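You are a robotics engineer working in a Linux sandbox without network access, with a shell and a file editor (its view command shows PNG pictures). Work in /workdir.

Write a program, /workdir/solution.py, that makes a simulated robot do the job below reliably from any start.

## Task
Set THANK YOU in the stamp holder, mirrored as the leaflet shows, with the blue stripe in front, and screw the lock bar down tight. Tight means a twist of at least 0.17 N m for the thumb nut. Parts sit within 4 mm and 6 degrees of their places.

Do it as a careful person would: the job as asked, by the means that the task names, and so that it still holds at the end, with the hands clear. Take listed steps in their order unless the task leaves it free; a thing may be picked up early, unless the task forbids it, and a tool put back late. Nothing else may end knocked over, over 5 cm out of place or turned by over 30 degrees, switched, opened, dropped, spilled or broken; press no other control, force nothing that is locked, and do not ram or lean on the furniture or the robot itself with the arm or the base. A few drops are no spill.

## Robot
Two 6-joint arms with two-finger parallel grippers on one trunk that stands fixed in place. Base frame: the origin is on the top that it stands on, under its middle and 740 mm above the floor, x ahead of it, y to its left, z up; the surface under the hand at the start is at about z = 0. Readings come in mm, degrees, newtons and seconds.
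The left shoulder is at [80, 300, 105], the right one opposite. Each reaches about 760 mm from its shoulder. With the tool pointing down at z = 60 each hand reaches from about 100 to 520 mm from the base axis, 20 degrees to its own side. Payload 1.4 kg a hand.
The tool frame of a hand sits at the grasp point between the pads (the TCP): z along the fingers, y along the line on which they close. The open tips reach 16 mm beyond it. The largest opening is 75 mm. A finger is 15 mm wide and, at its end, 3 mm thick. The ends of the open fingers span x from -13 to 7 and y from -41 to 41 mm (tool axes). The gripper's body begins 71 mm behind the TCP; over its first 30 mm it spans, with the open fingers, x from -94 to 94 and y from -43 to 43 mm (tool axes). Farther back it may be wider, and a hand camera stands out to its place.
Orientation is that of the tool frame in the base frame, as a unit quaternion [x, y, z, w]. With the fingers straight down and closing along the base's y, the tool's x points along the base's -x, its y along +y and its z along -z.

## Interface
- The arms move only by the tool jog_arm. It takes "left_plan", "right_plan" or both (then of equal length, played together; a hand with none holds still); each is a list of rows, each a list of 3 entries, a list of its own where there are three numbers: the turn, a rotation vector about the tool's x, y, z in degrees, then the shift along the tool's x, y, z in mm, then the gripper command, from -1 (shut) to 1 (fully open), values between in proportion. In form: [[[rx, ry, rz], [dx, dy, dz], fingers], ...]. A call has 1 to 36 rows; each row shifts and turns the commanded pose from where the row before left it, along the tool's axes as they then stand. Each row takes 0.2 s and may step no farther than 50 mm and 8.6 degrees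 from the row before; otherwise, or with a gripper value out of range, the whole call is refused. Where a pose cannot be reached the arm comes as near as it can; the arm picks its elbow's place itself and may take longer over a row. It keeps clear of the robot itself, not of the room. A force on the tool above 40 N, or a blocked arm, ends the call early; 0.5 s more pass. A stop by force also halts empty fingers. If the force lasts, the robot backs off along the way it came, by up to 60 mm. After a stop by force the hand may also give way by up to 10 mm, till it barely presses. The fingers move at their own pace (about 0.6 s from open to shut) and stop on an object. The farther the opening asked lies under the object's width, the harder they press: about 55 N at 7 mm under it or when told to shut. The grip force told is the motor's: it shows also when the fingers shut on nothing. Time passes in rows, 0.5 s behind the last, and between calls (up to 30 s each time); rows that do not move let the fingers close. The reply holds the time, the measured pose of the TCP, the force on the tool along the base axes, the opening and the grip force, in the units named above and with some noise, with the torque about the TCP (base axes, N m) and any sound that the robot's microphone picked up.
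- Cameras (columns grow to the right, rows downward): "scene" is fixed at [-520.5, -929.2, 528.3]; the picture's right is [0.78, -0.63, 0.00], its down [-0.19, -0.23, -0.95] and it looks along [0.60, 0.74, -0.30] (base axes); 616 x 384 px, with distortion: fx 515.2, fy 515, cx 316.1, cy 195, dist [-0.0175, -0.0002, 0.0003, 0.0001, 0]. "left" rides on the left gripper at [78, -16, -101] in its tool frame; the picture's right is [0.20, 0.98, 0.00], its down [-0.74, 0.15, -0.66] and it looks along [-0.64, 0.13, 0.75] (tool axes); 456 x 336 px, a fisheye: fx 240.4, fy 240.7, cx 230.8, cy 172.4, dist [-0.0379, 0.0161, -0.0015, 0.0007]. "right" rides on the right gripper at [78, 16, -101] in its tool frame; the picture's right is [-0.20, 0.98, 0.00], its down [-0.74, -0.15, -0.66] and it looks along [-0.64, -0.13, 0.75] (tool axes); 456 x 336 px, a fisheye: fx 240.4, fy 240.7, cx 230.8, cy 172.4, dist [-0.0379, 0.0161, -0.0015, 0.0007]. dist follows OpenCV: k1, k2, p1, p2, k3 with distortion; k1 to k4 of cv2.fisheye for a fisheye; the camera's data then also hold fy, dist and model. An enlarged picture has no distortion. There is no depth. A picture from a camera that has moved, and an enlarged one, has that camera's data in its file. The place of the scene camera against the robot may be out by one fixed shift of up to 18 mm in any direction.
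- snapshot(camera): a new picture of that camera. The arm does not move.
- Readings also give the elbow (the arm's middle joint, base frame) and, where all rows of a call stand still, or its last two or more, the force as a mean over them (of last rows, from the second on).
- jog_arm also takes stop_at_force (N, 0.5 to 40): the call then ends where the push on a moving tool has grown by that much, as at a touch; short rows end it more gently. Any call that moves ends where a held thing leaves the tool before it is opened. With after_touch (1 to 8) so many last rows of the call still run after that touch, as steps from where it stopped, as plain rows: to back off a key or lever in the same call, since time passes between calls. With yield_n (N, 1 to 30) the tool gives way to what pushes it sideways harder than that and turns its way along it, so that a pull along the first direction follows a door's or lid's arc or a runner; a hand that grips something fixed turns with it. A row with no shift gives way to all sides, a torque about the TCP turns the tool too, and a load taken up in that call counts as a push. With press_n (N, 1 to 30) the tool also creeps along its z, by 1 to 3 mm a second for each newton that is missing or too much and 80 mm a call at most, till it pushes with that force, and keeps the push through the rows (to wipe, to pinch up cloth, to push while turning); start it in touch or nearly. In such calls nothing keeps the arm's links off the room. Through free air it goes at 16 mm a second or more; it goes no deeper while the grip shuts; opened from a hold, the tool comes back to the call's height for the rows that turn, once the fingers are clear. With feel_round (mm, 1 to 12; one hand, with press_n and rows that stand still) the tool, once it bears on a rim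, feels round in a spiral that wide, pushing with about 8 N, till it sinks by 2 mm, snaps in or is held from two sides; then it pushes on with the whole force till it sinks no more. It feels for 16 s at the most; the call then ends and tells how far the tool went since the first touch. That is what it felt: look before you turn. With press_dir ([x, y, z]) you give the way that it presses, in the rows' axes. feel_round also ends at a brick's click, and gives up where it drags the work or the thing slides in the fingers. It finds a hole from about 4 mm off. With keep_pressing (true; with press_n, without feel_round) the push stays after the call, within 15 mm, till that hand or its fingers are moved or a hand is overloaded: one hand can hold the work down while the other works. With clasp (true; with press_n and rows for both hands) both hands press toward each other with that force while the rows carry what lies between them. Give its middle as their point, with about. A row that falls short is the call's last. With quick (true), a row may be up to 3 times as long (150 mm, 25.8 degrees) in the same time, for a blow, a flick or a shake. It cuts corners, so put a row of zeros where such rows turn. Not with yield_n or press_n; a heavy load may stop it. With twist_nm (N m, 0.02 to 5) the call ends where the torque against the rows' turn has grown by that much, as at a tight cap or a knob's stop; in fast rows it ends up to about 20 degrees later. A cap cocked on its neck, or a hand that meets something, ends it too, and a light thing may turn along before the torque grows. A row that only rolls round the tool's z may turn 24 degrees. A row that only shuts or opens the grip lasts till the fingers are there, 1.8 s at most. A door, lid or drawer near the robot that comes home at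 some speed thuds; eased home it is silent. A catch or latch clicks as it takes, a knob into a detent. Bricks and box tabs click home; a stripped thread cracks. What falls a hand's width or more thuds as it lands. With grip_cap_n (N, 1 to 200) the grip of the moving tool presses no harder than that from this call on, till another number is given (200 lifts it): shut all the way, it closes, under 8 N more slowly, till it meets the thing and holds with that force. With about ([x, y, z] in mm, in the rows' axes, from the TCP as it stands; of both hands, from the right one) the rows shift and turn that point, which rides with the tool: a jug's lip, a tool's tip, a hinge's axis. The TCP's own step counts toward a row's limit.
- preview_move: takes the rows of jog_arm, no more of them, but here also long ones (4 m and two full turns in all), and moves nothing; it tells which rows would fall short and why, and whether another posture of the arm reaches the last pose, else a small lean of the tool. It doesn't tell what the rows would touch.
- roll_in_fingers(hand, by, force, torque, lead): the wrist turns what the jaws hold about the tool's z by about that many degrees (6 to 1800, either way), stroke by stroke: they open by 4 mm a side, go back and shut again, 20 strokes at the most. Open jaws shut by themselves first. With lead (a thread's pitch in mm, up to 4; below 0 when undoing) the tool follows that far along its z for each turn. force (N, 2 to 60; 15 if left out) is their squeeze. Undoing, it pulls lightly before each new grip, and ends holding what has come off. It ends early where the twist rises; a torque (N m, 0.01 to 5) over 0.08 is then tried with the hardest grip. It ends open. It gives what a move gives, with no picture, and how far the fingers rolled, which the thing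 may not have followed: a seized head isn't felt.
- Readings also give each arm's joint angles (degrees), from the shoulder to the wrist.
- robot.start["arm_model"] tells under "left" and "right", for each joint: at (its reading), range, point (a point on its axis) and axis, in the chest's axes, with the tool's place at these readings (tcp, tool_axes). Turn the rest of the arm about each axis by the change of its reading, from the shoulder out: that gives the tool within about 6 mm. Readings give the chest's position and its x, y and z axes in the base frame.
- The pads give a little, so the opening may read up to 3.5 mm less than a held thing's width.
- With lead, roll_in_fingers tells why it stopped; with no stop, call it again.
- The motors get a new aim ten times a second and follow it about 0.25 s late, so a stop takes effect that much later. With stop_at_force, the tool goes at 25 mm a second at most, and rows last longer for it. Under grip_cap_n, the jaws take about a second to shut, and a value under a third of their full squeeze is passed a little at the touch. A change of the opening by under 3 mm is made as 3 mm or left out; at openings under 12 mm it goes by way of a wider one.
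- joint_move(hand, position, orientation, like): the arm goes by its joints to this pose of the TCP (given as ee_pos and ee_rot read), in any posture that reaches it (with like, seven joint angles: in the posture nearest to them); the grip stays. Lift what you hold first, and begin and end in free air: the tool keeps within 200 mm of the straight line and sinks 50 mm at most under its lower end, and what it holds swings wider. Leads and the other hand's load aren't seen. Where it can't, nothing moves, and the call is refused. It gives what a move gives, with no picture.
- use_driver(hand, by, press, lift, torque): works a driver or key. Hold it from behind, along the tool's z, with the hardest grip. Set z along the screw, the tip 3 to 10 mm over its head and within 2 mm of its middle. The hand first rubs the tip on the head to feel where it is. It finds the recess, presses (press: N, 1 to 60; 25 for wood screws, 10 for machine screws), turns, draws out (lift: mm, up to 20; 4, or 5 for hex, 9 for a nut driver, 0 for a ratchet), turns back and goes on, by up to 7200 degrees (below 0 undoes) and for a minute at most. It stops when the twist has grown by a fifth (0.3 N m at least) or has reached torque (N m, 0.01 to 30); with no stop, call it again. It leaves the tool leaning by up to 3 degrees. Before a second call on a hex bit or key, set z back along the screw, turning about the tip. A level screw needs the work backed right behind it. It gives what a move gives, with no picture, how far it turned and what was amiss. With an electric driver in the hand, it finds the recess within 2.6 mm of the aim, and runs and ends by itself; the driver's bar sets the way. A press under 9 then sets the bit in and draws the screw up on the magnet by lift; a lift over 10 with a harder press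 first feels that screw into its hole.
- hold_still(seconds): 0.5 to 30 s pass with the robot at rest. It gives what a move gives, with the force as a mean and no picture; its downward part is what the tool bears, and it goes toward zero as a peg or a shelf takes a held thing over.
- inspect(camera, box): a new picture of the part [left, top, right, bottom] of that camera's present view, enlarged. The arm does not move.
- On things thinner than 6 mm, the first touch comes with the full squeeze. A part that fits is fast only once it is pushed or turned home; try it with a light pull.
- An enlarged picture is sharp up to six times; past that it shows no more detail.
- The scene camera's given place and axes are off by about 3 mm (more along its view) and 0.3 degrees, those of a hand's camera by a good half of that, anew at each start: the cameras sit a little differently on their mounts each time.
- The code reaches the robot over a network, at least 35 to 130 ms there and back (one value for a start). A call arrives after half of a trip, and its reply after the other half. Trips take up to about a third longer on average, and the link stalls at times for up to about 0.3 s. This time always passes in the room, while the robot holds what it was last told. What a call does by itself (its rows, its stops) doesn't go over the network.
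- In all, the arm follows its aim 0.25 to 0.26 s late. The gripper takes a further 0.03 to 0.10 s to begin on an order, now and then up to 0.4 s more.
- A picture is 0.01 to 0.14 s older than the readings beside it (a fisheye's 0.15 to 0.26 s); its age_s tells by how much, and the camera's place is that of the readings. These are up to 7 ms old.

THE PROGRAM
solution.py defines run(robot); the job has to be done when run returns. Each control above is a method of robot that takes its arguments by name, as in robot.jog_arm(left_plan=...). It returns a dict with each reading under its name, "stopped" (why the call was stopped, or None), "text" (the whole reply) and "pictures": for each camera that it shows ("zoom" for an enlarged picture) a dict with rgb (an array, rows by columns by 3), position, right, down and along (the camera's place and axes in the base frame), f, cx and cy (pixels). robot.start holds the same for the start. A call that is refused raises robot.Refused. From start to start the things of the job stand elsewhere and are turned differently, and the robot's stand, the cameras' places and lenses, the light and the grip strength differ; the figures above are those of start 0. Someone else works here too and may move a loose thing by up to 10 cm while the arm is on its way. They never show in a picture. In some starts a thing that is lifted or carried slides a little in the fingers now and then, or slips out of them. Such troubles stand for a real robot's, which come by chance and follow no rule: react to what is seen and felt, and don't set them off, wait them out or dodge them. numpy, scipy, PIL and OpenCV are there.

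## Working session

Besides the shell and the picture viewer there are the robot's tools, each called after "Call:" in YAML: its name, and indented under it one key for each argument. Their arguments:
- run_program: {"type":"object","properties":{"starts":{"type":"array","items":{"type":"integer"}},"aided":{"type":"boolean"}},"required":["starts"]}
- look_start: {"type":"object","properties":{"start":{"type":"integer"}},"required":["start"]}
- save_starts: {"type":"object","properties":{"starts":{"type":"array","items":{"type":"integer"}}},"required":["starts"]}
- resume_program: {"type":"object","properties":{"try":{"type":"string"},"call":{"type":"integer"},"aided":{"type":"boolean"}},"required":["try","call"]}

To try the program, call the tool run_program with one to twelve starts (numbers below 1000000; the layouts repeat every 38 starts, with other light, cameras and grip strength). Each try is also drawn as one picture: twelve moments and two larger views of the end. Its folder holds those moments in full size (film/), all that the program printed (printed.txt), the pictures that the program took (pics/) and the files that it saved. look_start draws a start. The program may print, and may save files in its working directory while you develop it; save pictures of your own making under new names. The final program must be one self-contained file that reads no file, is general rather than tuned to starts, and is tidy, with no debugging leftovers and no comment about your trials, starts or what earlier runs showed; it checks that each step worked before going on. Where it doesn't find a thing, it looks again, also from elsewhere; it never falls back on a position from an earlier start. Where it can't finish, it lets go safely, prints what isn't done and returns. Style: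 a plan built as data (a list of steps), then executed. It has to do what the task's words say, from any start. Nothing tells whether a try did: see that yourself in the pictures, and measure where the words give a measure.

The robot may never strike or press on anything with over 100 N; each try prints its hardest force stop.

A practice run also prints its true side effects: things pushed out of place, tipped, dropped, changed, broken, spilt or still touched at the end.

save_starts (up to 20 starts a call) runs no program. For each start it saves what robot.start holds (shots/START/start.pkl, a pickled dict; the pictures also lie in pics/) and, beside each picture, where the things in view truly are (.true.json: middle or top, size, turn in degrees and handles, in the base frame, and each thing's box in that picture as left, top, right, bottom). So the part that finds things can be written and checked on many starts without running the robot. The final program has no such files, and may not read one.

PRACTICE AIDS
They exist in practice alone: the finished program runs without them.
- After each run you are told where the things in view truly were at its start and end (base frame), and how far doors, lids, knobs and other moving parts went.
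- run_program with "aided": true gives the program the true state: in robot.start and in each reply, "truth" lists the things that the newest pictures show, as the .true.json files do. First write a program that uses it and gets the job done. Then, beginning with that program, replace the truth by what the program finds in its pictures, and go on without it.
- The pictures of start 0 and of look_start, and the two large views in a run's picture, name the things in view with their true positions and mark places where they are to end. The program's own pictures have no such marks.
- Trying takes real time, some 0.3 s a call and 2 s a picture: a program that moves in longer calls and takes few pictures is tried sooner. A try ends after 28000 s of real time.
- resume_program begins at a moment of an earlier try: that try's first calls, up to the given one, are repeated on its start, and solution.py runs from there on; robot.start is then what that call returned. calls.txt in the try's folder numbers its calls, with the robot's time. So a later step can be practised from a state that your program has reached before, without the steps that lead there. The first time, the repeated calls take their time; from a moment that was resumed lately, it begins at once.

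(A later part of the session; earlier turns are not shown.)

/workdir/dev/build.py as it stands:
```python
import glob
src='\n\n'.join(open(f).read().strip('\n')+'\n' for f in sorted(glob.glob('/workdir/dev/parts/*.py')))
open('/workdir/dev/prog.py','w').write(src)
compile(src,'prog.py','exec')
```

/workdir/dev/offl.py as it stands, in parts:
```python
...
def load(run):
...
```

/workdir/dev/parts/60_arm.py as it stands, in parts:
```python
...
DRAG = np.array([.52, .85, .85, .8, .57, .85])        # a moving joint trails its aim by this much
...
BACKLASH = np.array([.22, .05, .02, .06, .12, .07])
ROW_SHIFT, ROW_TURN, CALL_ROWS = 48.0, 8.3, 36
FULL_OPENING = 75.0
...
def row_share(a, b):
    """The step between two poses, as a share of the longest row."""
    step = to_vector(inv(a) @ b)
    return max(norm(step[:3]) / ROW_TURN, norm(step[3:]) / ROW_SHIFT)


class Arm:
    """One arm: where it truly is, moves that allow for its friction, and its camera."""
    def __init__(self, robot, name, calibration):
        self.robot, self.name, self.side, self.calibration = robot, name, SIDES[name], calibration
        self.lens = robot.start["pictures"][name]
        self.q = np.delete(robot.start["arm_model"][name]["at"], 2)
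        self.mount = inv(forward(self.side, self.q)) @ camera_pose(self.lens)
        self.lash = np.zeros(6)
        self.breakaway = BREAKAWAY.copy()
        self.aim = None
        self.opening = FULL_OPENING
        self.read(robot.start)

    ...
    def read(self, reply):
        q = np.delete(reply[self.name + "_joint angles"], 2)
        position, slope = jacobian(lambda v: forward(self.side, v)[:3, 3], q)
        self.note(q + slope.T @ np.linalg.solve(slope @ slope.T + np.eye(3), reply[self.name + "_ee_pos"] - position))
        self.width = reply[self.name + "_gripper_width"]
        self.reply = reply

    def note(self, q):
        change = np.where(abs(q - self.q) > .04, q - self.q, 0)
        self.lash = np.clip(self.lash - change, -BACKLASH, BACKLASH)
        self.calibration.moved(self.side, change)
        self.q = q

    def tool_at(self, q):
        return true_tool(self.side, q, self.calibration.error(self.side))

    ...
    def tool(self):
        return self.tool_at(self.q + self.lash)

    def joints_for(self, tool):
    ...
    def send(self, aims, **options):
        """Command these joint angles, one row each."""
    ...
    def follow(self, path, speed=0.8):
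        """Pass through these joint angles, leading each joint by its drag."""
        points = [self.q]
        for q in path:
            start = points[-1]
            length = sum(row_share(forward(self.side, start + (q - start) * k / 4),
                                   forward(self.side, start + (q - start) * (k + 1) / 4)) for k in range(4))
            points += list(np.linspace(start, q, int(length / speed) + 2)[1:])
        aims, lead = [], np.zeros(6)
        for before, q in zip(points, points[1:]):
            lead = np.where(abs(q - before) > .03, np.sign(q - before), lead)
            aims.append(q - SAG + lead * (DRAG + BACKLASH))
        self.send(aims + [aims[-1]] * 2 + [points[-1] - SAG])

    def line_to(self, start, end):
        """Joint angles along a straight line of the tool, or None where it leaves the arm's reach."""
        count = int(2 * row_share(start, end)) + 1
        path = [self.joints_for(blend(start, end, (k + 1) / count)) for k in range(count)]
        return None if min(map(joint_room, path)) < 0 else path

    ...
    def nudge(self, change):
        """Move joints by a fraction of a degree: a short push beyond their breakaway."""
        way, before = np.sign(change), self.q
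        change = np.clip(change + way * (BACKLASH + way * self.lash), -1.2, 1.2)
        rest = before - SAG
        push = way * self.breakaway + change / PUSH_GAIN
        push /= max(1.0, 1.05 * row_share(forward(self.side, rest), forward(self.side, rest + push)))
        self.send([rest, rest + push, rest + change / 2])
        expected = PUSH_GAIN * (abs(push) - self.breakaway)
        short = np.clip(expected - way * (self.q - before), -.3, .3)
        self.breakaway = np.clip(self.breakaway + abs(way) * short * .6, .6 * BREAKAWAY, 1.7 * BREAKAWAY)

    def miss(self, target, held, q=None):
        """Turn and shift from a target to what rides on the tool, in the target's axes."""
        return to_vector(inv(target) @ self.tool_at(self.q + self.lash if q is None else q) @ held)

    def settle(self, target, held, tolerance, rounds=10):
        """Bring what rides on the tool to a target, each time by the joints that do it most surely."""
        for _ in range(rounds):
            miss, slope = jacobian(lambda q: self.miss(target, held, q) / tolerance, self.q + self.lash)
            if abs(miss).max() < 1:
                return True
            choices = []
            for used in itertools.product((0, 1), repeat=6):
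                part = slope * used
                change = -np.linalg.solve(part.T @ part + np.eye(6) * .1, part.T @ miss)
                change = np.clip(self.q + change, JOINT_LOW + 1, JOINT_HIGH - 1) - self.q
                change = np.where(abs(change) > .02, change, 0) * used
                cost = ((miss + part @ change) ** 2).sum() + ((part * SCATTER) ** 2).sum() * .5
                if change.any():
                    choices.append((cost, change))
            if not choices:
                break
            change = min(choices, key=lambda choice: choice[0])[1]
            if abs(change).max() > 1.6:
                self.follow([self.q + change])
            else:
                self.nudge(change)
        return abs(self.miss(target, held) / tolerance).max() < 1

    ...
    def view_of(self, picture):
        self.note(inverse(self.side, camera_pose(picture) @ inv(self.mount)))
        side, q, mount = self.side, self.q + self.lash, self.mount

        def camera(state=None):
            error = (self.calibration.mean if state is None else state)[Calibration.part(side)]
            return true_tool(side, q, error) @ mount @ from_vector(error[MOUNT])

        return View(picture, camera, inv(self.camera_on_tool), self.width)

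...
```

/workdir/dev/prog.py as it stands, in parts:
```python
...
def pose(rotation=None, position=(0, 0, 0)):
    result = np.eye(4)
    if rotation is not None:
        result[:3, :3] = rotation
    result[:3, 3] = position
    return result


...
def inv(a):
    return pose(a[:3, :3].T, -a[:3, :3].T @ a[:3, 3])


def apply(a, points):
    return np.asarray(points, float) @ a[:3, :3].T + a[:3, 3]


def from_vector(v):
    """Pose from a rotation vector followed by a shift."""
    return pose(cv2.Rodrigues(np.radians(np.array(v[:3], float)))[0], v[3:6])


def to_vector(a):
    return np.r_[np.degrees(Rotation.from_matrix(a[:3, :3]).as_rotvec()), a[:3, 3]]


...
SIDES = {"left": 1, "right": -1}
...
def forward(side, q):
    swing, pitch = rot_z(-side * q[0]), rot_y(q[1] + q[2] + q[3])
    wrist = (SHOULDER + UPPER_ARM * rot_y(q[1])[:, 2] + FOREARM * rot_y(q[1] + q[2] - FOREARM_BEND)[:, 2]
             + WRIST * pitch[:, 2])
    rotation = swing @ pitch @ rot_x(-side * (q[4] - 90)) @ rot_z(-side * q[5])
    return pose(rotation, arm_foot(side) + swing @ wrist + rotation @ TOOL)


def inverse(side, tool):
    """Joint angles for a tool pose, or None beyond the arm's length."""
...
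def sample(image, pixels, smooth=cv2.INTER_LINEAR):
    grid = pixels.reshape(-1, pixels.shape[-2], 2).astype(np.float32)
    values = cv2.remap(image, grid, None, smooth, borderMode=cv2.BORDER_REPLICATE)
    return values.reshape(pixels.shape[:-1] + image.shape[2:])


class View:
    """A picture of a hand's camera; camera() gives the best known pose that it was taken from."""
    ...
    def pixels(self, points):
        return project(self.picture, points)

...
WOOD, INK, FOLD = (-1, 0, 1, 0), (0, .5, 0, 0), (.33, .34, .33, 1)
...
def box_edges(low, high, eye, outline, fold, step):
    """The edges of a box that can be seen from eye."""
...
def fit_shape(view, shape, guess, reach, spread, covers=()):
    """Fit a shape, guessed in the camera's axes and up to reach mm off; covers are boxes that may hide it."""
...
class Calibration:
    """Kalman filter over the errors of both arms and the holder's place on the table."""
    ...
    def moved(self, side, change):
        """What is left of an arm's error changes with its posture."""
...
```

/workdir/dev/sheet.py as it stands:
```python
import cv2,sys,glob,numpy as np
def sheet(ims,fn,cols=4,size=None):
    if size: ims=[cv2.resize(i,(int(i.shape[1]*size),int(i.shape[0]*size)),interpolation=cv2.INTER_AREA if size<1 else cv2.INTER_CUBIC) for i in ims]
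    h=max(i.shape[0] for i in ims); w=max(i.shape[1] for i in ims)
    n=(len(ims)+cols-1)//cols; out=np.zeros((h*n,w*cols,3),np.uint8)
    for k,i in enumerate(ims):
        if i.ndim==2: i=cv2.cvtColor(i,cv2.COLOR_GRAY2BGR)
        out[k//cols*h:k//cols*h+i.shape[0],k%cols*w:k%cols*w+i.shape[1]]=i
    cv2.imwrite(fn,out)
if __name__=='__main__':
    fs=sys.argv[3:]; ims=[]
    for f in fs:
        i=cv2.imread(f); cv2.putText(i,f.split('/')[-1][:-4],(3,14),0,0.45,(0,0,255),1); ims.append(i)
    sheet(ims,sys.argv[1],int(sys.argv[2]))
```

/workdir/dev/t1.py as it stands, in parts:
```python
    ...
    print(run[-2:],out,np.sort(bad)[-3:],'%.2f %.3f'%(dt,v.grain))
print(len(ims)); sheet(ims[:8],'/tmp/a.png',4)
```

Call:
run_program:
  starts: [21,4]
  aided: true

```text
start 21: the program ran to its end; ended at 246 s after 224 calls; force stops 0; side effects: none; picture: runs/020_start21/film.png
truly, at the start (base frame, mm): stamp holder middle [286.0, -40.0, 21.0], turned -90.0 degrees; letter t block middle [431.0, 91.0, 17.0], turned -140.0 degrees; letter h block middle [171.0, -64.0, 17.0], turned -17.0 degrees; letter a block middle [324.0, 99.0, 17.0], turned 23.0 degrees; letter n block middle [360.0, -9.0, 17.0], turned 179.0 degrees; letter k block middle [55.0, 154.0, 17.0], turned -73.0 degrees; heart block middle [173.0, -137.0, 17.0], turned 44.0 degrees; letter y block middle [102.0, -41.0, 17.0], turned -139.0 degrees; letter o block middle [177.0, 80.0, 17.0], turned 22.0 degrees; letter u block middle [184.0, -201.0, 17.0], turned -99.0 degrees; heart block middle [178.0, 8.0, 17.0], turned 0.0 degrees; lock bar middle [429.0, -76.0, 6.0], turned -70.0 degrees; thumb nut middle [248.0, 102.0, 7.0], turned 164.0 degrees; thumb nut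 middle [127.0, -126.0, 7.0], turned -83.0 degrees; lantern post middle [385.0, -433.0, 80.0], turned 90.0 degrees; letter e block middle [275.0, -295.0, 17.0], turned -87.0 degrees
truly, at the end (base frame, mm): stamp holder middle [286.0, -40.0, 21.0], turned -90.0 degrees; letter t block middle [431.0, 91.0, 17.0], turned -140.0 degrees; letter h block middle [171.0, -64.0, 17.0], turned -17.0 degrees; letter a block middle [324.0, 99.0, 17.0], turned 23.0 degrees; letter n block middle [360.0, -9.0, 17.0], turned 179.0 degrees; letter k block middle [55.0, 154.0, 17.0], turned -73.0 degrees; heart block middle [173.0, -137.0, 17.0], turned 44.0 degrees; letter y block middle [102.0, -41.0, 17.0], turned -139.0 degrees; letter o block middle [177.0, 80.0, 17.0], turned 22.0 degrees; letter u block middle [184.0, -201.0, 17.0], turned -99.0 degrees; heart block middle [178.0, 8.0, 17.0], turned 0.0 degrees; lock bar middle [429.0, -76.0, 6.0], turned -70.0 degrees; thumb nut middle [127.0, -126.0, 7.0], turned -83.0 degrees; doily panel middle [235.0, -461.0, 59.0], turned 0.0 degrees; doily panel middle [235.0, -499.0, 59.0], turned 0.0 degrees; lantern post middle [385.0, -433.0, 80.0], turned 90.0 degrees
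truly, parts that move: pink mailer right lid wing turns from 90 (shut) to 0 (open) degrees: 0 at the start, 0 to 0 on the way, 0 at the end; pink mailer right back ear turns from 90 (shut) to 0 (open) degrees: 0 at the start, 0 to 0 on the way, 0 at the end

start 4: the program ran to its end; ended at 235 s after 224 calls; force stops 0; side effects: none; picture: runs/020_start4/film.png
truly, at the start (base frame, mm): stamp holder middle [294.0, 5.0, 21.0], turned -93.0 degrees; letter t block middle [151.0, 45.0, 17.0], turned 79.0 degrees; letter h block middle [269.0, 207.0, 17.0], turned 90.0 degrees; letter a block middle [277.0, -135.0, 17.0], turned -134.0 degrees; letter n block middle [352.0, 257.0, 17.0], turned -15.0 degrees; letter k block middle [104.0, -62.0, 17.0], turned -28.0 degrees; heart block middle [248.0, 129.0, 17.0], turned 78.0 degrees; letter y block middle [309.0, -190.0, 17.0], turned 132.0 degrees; letter o block middle [378.0, -225.0, 17.0], turned -36.0 degrees; letter u block middle [154.0, 85.0, 17.0], turned -177.0 degrees; lock bar middle [404.0, 51.0, 6.0], turned 69.0 degrees; thumb nut middle [203.0, 81.0, 7.0], turned 142.0 degrees; thumb nut middle [159.0, -80.0, 7.0], turned -24.0 degrees; lantern post middle [385.0, -383.0, 80.0], turned 90.0 degrees; lantern post middle [385.0, -431.0, 80.0], turned 90.0 degrees; letter v block middle [275.0, 265.0, 17.0], turned -89.0 degrees
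truly, at the end (base frame, mm): stamp holder middle [294.0, 5.0, 21.0], turned -93.0 degrees; letter t block middle [151.0, 45.0, 17.0], turned 79.0 degrees; letter h block middle [269.0, 207.0, 17.0], turned 90.0 degrees; letter n block middle [352.0, 257.0, 17.0], turned -15.0 degrees; letter k block middle [104.0, -62.0, 17.0], turned -28.0 degrees; heart block middle [248.0, 129.0, 17.0], turned 78.0 degrees; letter y block middle [309.0, -190.0, 17.0], turned 132.0 degrees; letter o block middle [378.0, -225.0, 17.0], turned -36.0 degrees; letter u block middle [154.0, 85.0, 17.0], turned -177.0 degrees; lock bar middle [404.0, 51.0, 6.0], turned 69.0 degrees; thumb nut middle [203.0, 81.0, 7.0], turned 142.0 degrees; thumb nut middle [159.0, -80.0, 7.0], turned -24.0 degrees; doily panel middle [235.0, -411.0, 59.0], turned 0.0 degrees; doily panel middle [235.0, -449.0, 59.0], turned 0.0 degrees; doily panel middle [235.0, -487.0, 59.0], turned 0.0 degrees; lantern post middle [385.0, -431.0, 80.0], turned 90.0 degrees
```

```bash
cd /workdir && python - <<'E'
import numpy as np,glob
np.set_printoptions(precision=2,suppress=True,linewidth=200)
for f in sorted(glob.glob('runs/020*/pulse.npy')):
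    P=np.load(f).reshape(2,2,6,6,14); print(f)
    for s in(0,1):
        for k,js in enumerate(((0,),(4,),(1,),(2,),(3,5),(0,4))):
            for j in js: print('LR'[s],js,'J%d'%(j+1),P[s,0,k,:,8+j],P[s,1,k,:,8+j])
E
```

```text
runs/020_start21/pulse.npy
L (0,) J1 [ 0.47 -0.21  0.38 -0.01  0.33 -0.29] [ 0.36 -0.33  0.4  -0.39  0.59 -0.3 ]
L (4,) J5 [ 0.1  -0.1   0.48 -0.69  0.62 -1.03] [ 0.11 -0.12  0.62 -0.5   0.78 -0.88]
L (1,) J2 [-0.02 -0.08 -0.03  0.05  0.5  -0.05] [-0.05 -0.05  0.06 -0.01  0.48 -0.62]
L (2,) J3 [ 0.31  0.    0.43 -0.1   1.06 -0.64] [ 0.07 -0.15  0.3   0.1   1.92 -0.42]
L (3, 5) J4 [ 0.16 -0.15  0.58 -0.67  1.   -0.45] [ 0.02 -0.4   0.77 -0.38  1.13 -1.06]
L (3, 5) J6 [ 0.1  -0.01  0.61 -0.4   0.9  -1.  ] [-0.   -0.11  0.51 -0.4   1.01 -1.01]
L (0, 4) J1 [ 0.39 -0.44  0.27 -0.59  0.36 -0.25] [ 0.04 -0.43  0.3  -0.4   0.13 -0.69]
L (0, 4) J5 [-0.2   0.11 -0.48  0.39 -0.73  0.72] [-0.17  0.16 -0.6   0.5  -0.77  0.69]
R (0,) J1 [ 0.12 -0.23  0.6  -0.3   0.89 -0.08] [ 0.54 -0.36  0.26 -0.52  0.32 -0.61]
R (4,) J5 [ 0.13 -0.1   0.68 -0.49  0.87 -0.88] [ 0.11  0.01  0.59 -0.5   0.89 -0.98]
R (1,) J2 [ 0.    0.    0.59 -0.31  1.14 -0.72] [-0.03  0.01  0.17 -0.6   1.2  -0.7 ]
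R (2,) J3 [-0.04 -0.01  0.47 -0.71  1.   -1.19] [-0.01 -0.17  0.18 -0.17  0.88 -1.54]
R (3, 5) J4 [ 0.04 -0.07  0.46 -0.43  1.05 -0.68] [ 0.24 -0.03  0.43 -0.5   0.66 -0.72]
R (3, 5) J6 [ 0.29 -0.    0.71 -0.69  1.09 -0.69] [ 0.09 -0.1   0.5  -0.6   0.71 -0.9 ]
R (0, 4) J1 [ 0.48 -0.34  0.5  -0.36 -0.03 -0.13] [ 0.15 -0.3   0.3  -0.42  0.25 -0.54]
R (0, 4) J5 [-0.08  0.12 -0.5   0.58 -0.88  0.81] [-0.17  0.1  -0.5   0.61 -0.83  0.82]
runs/020_start4/pulse.npy
L (0,) J1 [ 0.16 -0.14  0.65 -0.43  0.63 -0.43] [ 0.13 -0.28  0.67 -0.61  0.81 -0.44]
L (4,) J5 [-0.03 -0.01  0.23 -0.31  0.69 -0.8 ] [ 0.07 -0.08  0.29 -0.3   0.61 -0.7 ]
L (1,) J2 [-0.04  0.    0.05  0.01  0.59 -0.56] [-0.01  0.02  0.03 -0.06  0.86 -0.31]
L (2,) J3 [-0.01  0.02  0.5  -0.91  1.19 -0.91] [ 0.54 -0.23  0.71 -0.5   0.92 -1.11]
L (3, 5) J4 [ 0.04 -0.39  0.49 -0.37  1.41 -0.6 ] [ 0.46 -0.45  0.54 -0.77  0.77 -0.59]
L (3, 5) J6 [ 0.11 -0.2   0.7  -0.6   1.   -0.8 ] [ 0.1  -0.31  0.71 -0.7   0.9  -1.  ]
L (0, 4) J1 [ 0.17 -0.11  0.59 -0.86  0.5  -0.38] [ 0.19 -0.06  0.86 -0.37  0.68 -0.21]
L (0, 4) J5 [-0.03  0.01 -0.29  0.22 -0.7   0.69] [-0.1   0.09 -0.38  0.39 -0.79  0.71]
R (0,) J1 [ 0.05 -0.34  0.57 -0.42  0.71 -0.5 ] [ 0.29 -0.32  0.58 -0.61  0.58 -0.2 ]
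R (4,) J5 [ 0.11 -0.08  0.29 -0.43  0.81 -0.82] [ 0.    0.02  0.48 -0.5   0.79 -0.8 ]
R (1,) J2 [ 0.01 -0.01  0.48 -0.23  0.97 -1.06] [ 0.03 -0.03  0.52 -0.61  0.81 -1.45]
R (2,) J3 [ 0.08 -0.03  0.71 -0.27  1.01 -0.84] [ 0.01 -0.02  0.53 -0.3   1.54 -0.82]
R (3, 5) J4 [ 0.08 -0.21  0.53 -0.52  1.04 -1.01] [ 0.1  -0.14  0.53 -0.51  0.77 -0.67]
R (3, 5) J6 [ 0.21 -0.3   0.39 -0.79  0.79 -0.8 ] [ 0.2  -0.1   0.4  -0.6   0.91 -0.7 ]
R (0, 4) J1 [ 0.19 -0.18  0.79 -0.6   0.53 -0.6 ] [ 0.21 -0.35  0.71 -0.62  0.63 -0.5 ]
R (0, 4) J5 [ 0.01  0.19 -0.39  0.5  -0.72  0.9 ] [-0.01  0.13 -0.41  0.52 -0.72  0.81]
```

```bash
cd /workdir/dev && python - <<'E'
p='parts/60_arm.py'; s=open(p).read()
def rep(a,b):
    global s
    assert a in s,a
    s=s.replace(a,b)
a=s.index('DRAG = '); b=s.index('ROW_SHIFT')
s=s[:a]+'''DRAG = np.array([.65, .9, .85, .85, .65, .9])          # a moving joint trails its aim by this much
BREAKAWAY = np.array([1.1, 1.9, 1.3, 1.2, 1.3, 1.1])   # a short push below this does not move it
PUSH_GAIN = 0.4                                        # its move for each degree of push beyond that
PUSH_MOST = np.array([.55, 1.1, 1.1, 1., 1., 1.1])     # the farthest that a short push moves it well
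SCATTER = np.array([.17, .3, .25, .17, .1, .12])       # how well such a move can be dosed
SAG = np.array([0, .2, .2, 0, 0, 0])                   # a joint at rest lies this much past its aim
WIND_UP = np.array([.13, .07, .03, .08, .18, .15])     # the motor's turn against its link, per degree of lead
BACKLASH, TAUT = 0.13, 0.45                            # of the first joint, and the lead that takes it up
'''+s[b:]
rep('''        self.lash = np.zeros(6)
''','')
a=s.index('    def note(self'); b=s.index('    def tool_at')
s=s[:a]+'''    def note(self, motors):
        """The links' angles follow from the motors' and from how hard these push."""
        self.lead = np.zeros(6) if self.aim is None else inverse(self.side, self.aim) + SAG - motors
        q = motors - WIND_UP * np.clip(self.lead, -4, 4)
        q[0] -= BACKLASH * np.tanh(self.lead[0] / .08)
        self.calibration.moved(self.side, np.where(abs(q - self.q) > .05, q - self.q, 0))
        self.q = q

'''+s[b:]
rep("self.tool_at(self.q + self.lash)\n","self.tool_at(self.q)\n")
a=s.index('        aims, lead = [], np.zeros(6)'); b=s.index('    def line_to')
s=s[:a]+'''        aims, way = [], np.zeros(6)
        for before, q in zip(points, points[1:]):
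            way = np.where(abs(q - before) > .03, np.sign(q - before), way)
            aims.append(q - SAG + way * DRAG)
        self.send(aims + [aims[-1]] * 2 + [self.resting(points[-1], way[0])])
        self.tauten()

    def resting(self, q, way=0):
        """The aim that leaves the joints at rest there, with the first one's backlash taken up."""
        return q - SAG + np.eye(6)[0] * np.copysign(TAUT, way or self.lead[0])

    def tauten(self):
        if abs(self.lead[0]) < .12:
            self.send([self.resting(self.q)])

'''+s[b:]
a=s.index('        way, before = np.sign(change), self.q'); b=s.index('    def miss')
s=s[:a]+'''        way, before = np.sign(change), self.q
        rest = self.resting(before)
        push = before - SAG + way * self.breakaway + np.clip(change, -PUSH_MOST, PUSH_MOST) / PUSH_GAIN
        push = np.where(way == 0, rest, push)
        push = rest + (push - rest) / max(1.0, 1.1 * row_share(forward(self.side, rest), forward(self.side, push)))
        self.send([rest, push, self.resting(before + change / 2, way[0])])
        self.tauten()
        expected = PUSH_GAIN * (abs(push + SAG - before) - self.breakaway)
        short = np.clip(expected - way * (self.q - before), -.3, .3)
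        self.breakaway = np.clip(self.breakaway + abs(way) * short * .7, .6 * BREAKAWAY, 2 * BREAKAWAY)

'''+s[b:]
rep("self.q + self.lash if q is None","self.q if q is None")
rep("/ tolerance, self.q + self.lash)","/ tolerance, self.q)")
rep("if abs(change).max() > 1.6:","if (abs(change) > 1.8 * PUSH_MOST).any():")
rep("self.side, self.q + self.lash, self.mount","self.side, self.q, self.mount")
open(p,'w').write(s)
E
cat >> offl.py <<'E'
def replay(run):
    """yields (arm,view,name,tag) with the aim tracked"""
    log=pickle.load(open(run+'/log.pkl','rb'))
    class R: start=log[0][2]
    cal=Calibration(); arms={n:Arm(R,n,cal) for n in SIDES}
    def views():
        for n,k,r,tag in log[1:]:
            if n in('snapshot','inspect'):
                if k['camera'] in arms: a=arms[k['camera']]; yield a,a.view_of(list(r['pictures'].values())[0]),n,tag
            elif n=='joint_move':
                a=arms[k['hand']]; a.aim=pose(Rotation.from_quat(k['orientation']).as_matrix(),k['position']); a.read(r)
            elif n=='jog_arm':
                a=arms['left' if 'left_plan' in k else 'right']
                if a.aim is not None:
                    for row in k[a.name+'_plan']: a.aim=a.aim@from_vector(row[0]+row[1])
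                if r['stopped'] or 'out of reach' in r['text']: a.aim=None
                a.read(r)
            elif 'hand' in k: a=arms[k['hand']]; a.aim=None; a.read(r)
    return cal,arms,views(),log
E
cat > t2.py <<'E'
from offl import *
cal,arms,views,log=replay('/workdir/runs/018_start21'); ims=[]; keep=[]
for a,v,n,tag in views:
    if tag and 't' in tag:
        im=v.picture['rgb'][:,:,::-1].copy(); ims.append(im); keep.append((tag['t'],v.picture,v.camera(tag['cal']),tag['place'],v.tool,v.width))
pickle.dump(keep,open('close.pkl','wb')); print([k[0]['name'] for k in keep]); sheet(ims,'/tmp/a.png',7,.6)
E
python t2.py
```

```text
['letter t block', 'letter t block', 'letter a block', 'letter a block', 'letter k block', 'letter k block', 'letter o block', 'letter o block', 'heart block', 'heart block', 'thumb nut', 'thumb nut', 'letter v block', 'letter v block', 'letter h block', 'letter h block', 'letter n block', 'letter n block', 'heart block', 'heart block', 'letter y block', 'letter y block', 'letter u block', 'letter u block', 'lock bar', 'lock bar', 'thumb nut', 'thumb nut']
```

View /tmp/a.png

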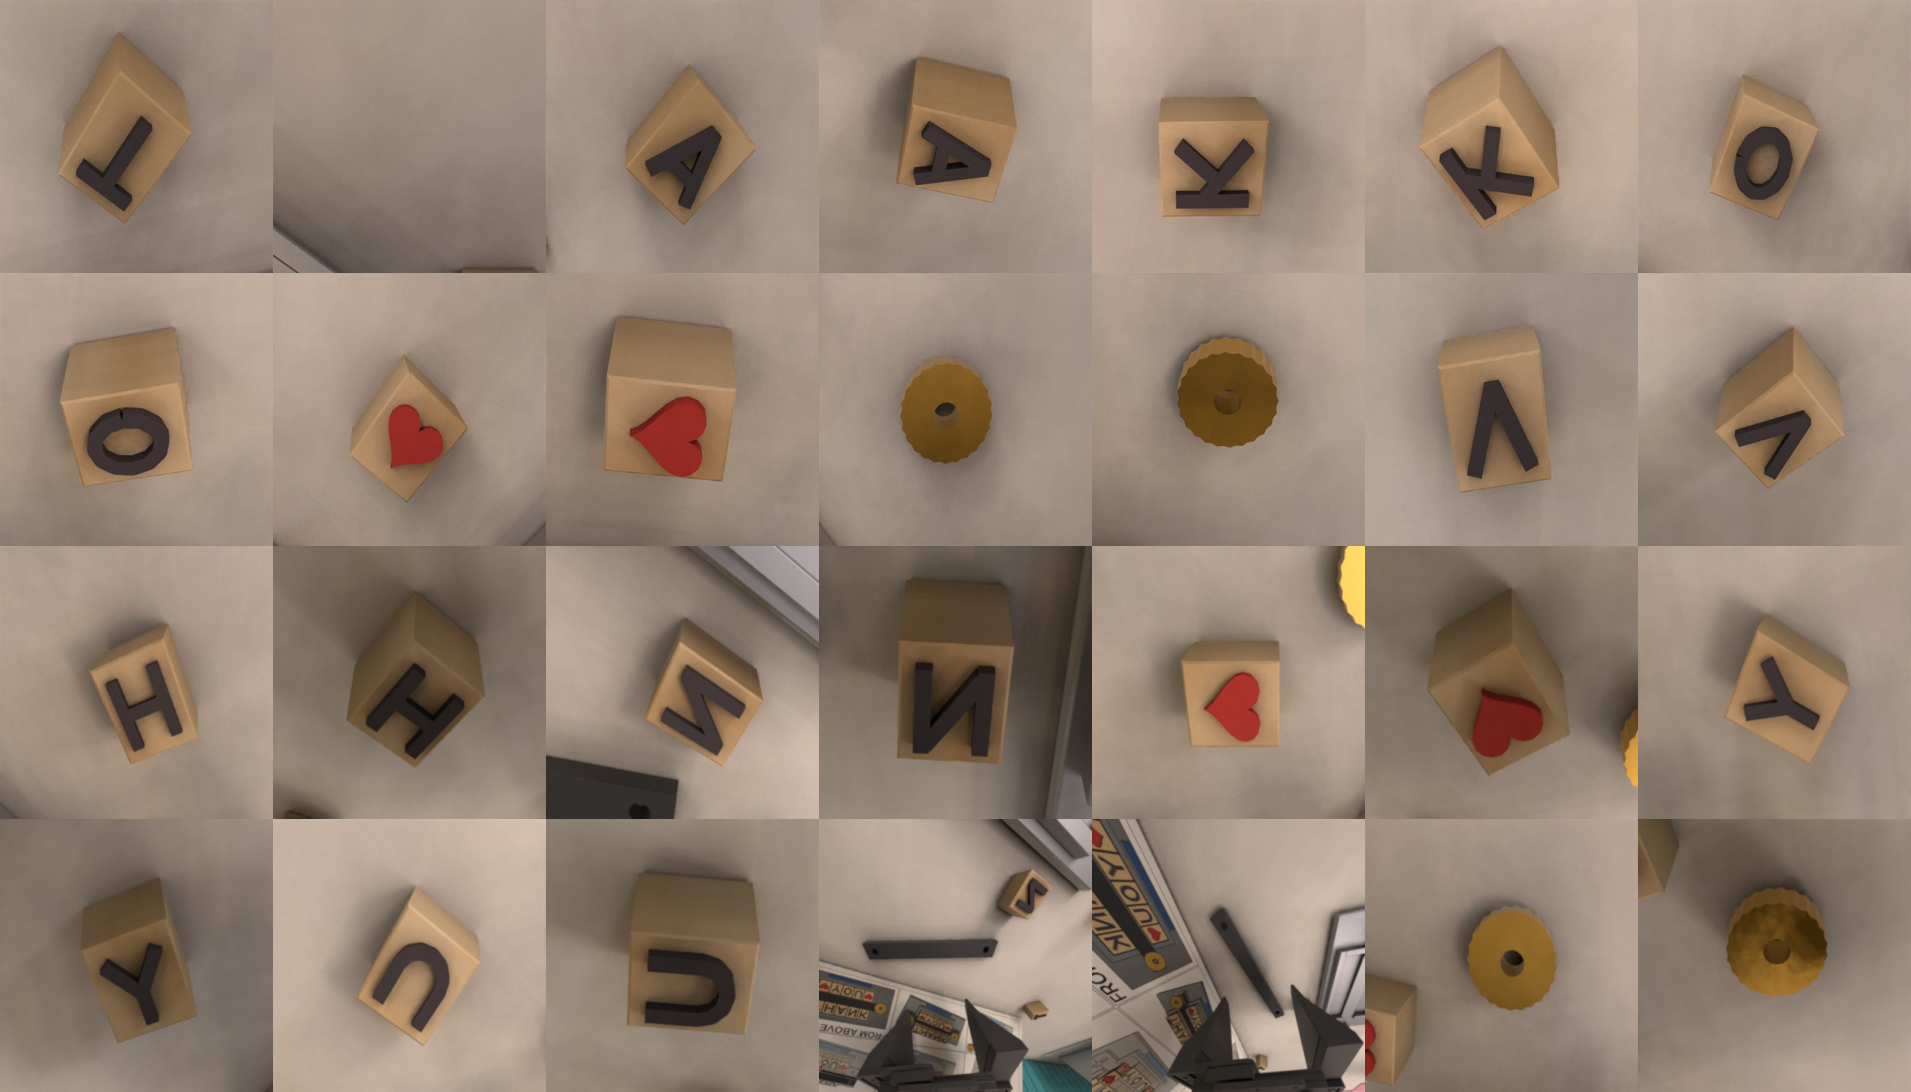

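```bash
cd /workdir/dev && cat > t2.py <<'E'
from offl import *
keep=pickle.load(open('close.pkl','rb')); ims=[]; out=[]
class Box:
    size=30.
    def edges(s,eye): return np.vstack(box_edges((-10,-12,0),(10,12,30),eye,WOOD,FOLD,1))
for t,pic,C,place,tool,w in keep:
    if 'block' not in t['name']: continue
    v=View(pic,lambda s=None:C,tool,w); s=fit_shape(v,Box(),inv(C)@place,7,[1.5,1.5,3,6,6,6])
    print(t['name'],'%.2f'%s.score,to_vector(inv(place)@C@s.pose))
    if s.score<.3: continue
    out.append((t['name'],pic,s.pose,tool,w))
    g=np.arange(-12,12,.08); X,Y=np.meshgrid(g,-g); P=np.dstack([X,Y,X*0+33])
    im=sample(pic['rgb'][:,:,::-1].copy(),v.pixels(apply(s.pose,P)),cv2.INTER_CUBIC); im=np.clip(im*1.5,0,255).astype(np.uint8)
    for k in range(-12,13,3):
        p=int((k+12)/.08); im[p:p+1,::3]=(0,255,0) if k else (255,255,0); im[::3,p:p+1]=(0,255,0) if k else (255,255,0)
    ims.append(im)
pickle.dump(out,open('blocks.pkl','wb')); sheet(ims,'/tmp/a.png',6)
E
python t2.py
```

```text
letter t block 0.68 [ 0.67  0.52 -0.54  0.43 -1.43 -0.31]
letter t block 0.00 [ 0.   -0.    0.01 -0.03  0.    0.02]
letter a block 0.71 [-0.34 -0.47 -0.1  -1.04  0.49 -2.3 ]
letter a block 0.66 [-0.1  -1.15 -0.23  0.35  0.25 -2.12]
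letter k block 0.69 [-0.11 -0.42  0.07  0.99 -3.04 -0.11]
letter k block 0.61 [ 0.89 -0.79  0.48  3.43 -1.63 -1.06]
letter o block 0.67 [-0.52 -0.1  -0.01 -0.59 -0.29 -1.26]
letter o block 0.58 [ 0.13 -1.27  0.92  0.85 -1.06 -1.92]
heart block 0.71 [-0.47 -0.34 -0.7  -0.05 -0.71 -1.15]
heart block 0.57 [ 0.03 -1.15 -0.03  0.1  -1.81 -1.09]
letter v block 0.65 [ 0.44 -0.01 -0.51  0.37 -1.01 -1.23]
letter v block 0.65 [ 0.64  0.91 -0.37  0.16  0.17 -1.59]
letter h block 0.63 [ 0.26 -0.26  0.22 -1.95 -0.93 -1.83]
letter h block 0.54 [ 0.58  1.03 -0.08 -3.25 -1.61 -3.46]
letter n block 0.70 [-0.41  0.98  0.74  2.11 -1.32 -2.27]
letter n block 0.58 [-1.76 -0.26  0.57  2.26 -0.56 -2.39]
heart block 0.63 [-0.22 -0.59 -0.6  -0.86  1.5  -1.15]
heart block 0.54 [ 1.32 -0.41 -0.22 -1.89  1.7  -2.06]
letter y block 0.64 [-0.13  0.49 -0.17  2.25 -0.87 -2.62]
letter y block 0.63 [-1.13 -0.16  0.66  2.92 -2.45 -3.96]
letter u block 0.64 [ 0.5   0.43 -0.13 -0.41 -0.02 -0.2 ]
letter u block 0.52 [-0.43  1.23  0.36 -0.04 -1.77 -0.69]
```

View /tmp/a.png

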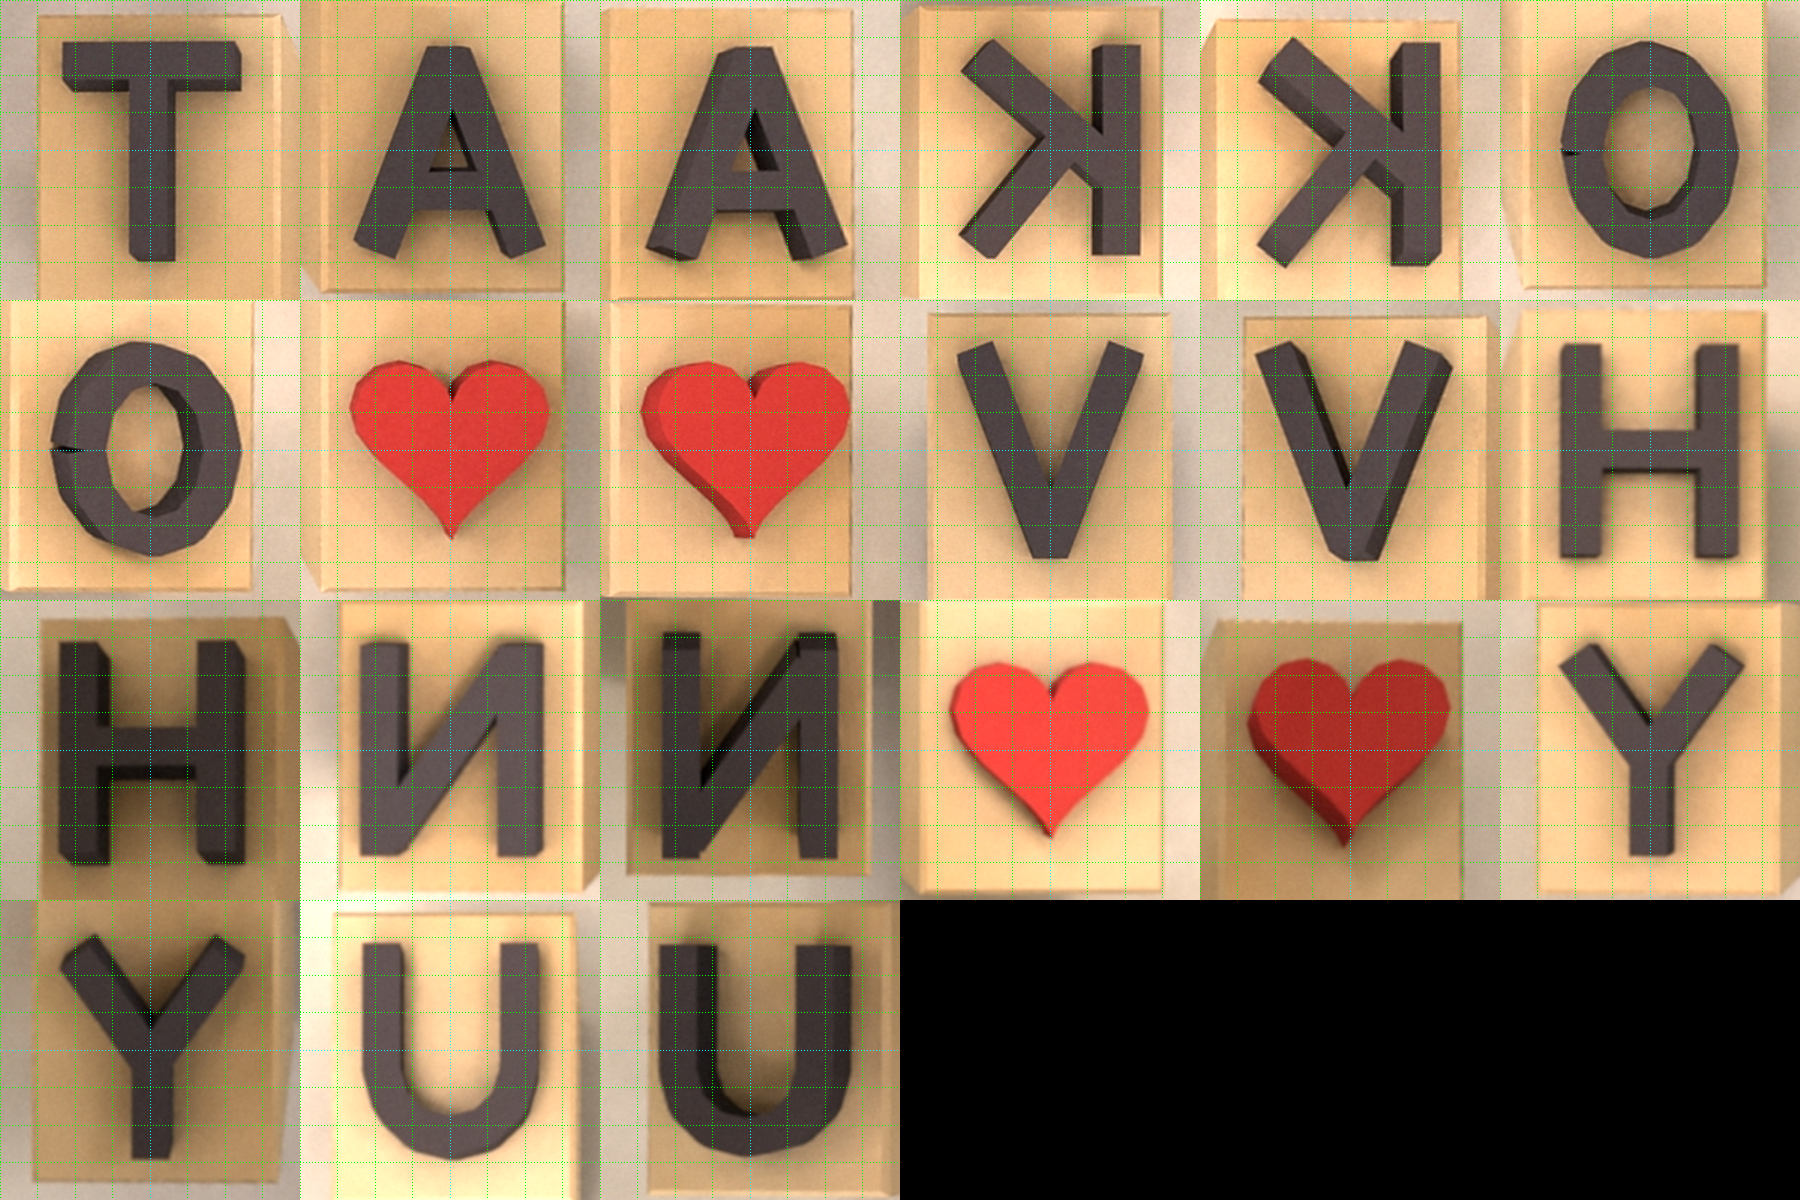

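```bash
cd /workdir; ls dev dev/parts; wc -l dev/parts/*.py; ls runs | tail -30
```

```text
dev:
__pycache__
ba0.py
blocks.pkl
build.py
cal1.pkl
cal1.py
cal2.py
cal3.pkl
cal3.py
cal4.py
close.pkl
ex.py
exp.py
kin.py
logw.py
offl.py
parts
plot.py
prog.py
sheet.py
t1.py
t2.py
vis.py

dev/parts:
10_geometry.py
20_view.py
30_shapes.py
40_find.py
50_calibration.py
60_arm.py
  151 dev/parts/10_geometry.py
  223 dev/parts/20_view.py
   44 dev/parts/30_shapes.py
   13 dev/parts/40_find.py
   81 dev/parts/50_calibration.py
  227 dev/parts/60_arm.py
  739 total
002_start1
004_start9
005_start9
006_start9
007_start9
008_start0
008_start17
008_start4
008_start9
009_start9
010_start9
011_start9
012_start9
013_start4
014_start2
014_start28
015_start0
015_start1
015_start13
015_start21
015_start31
015_start9
016_start21
017_start21
018_start21
019_start9
020_start21
020_start4
```

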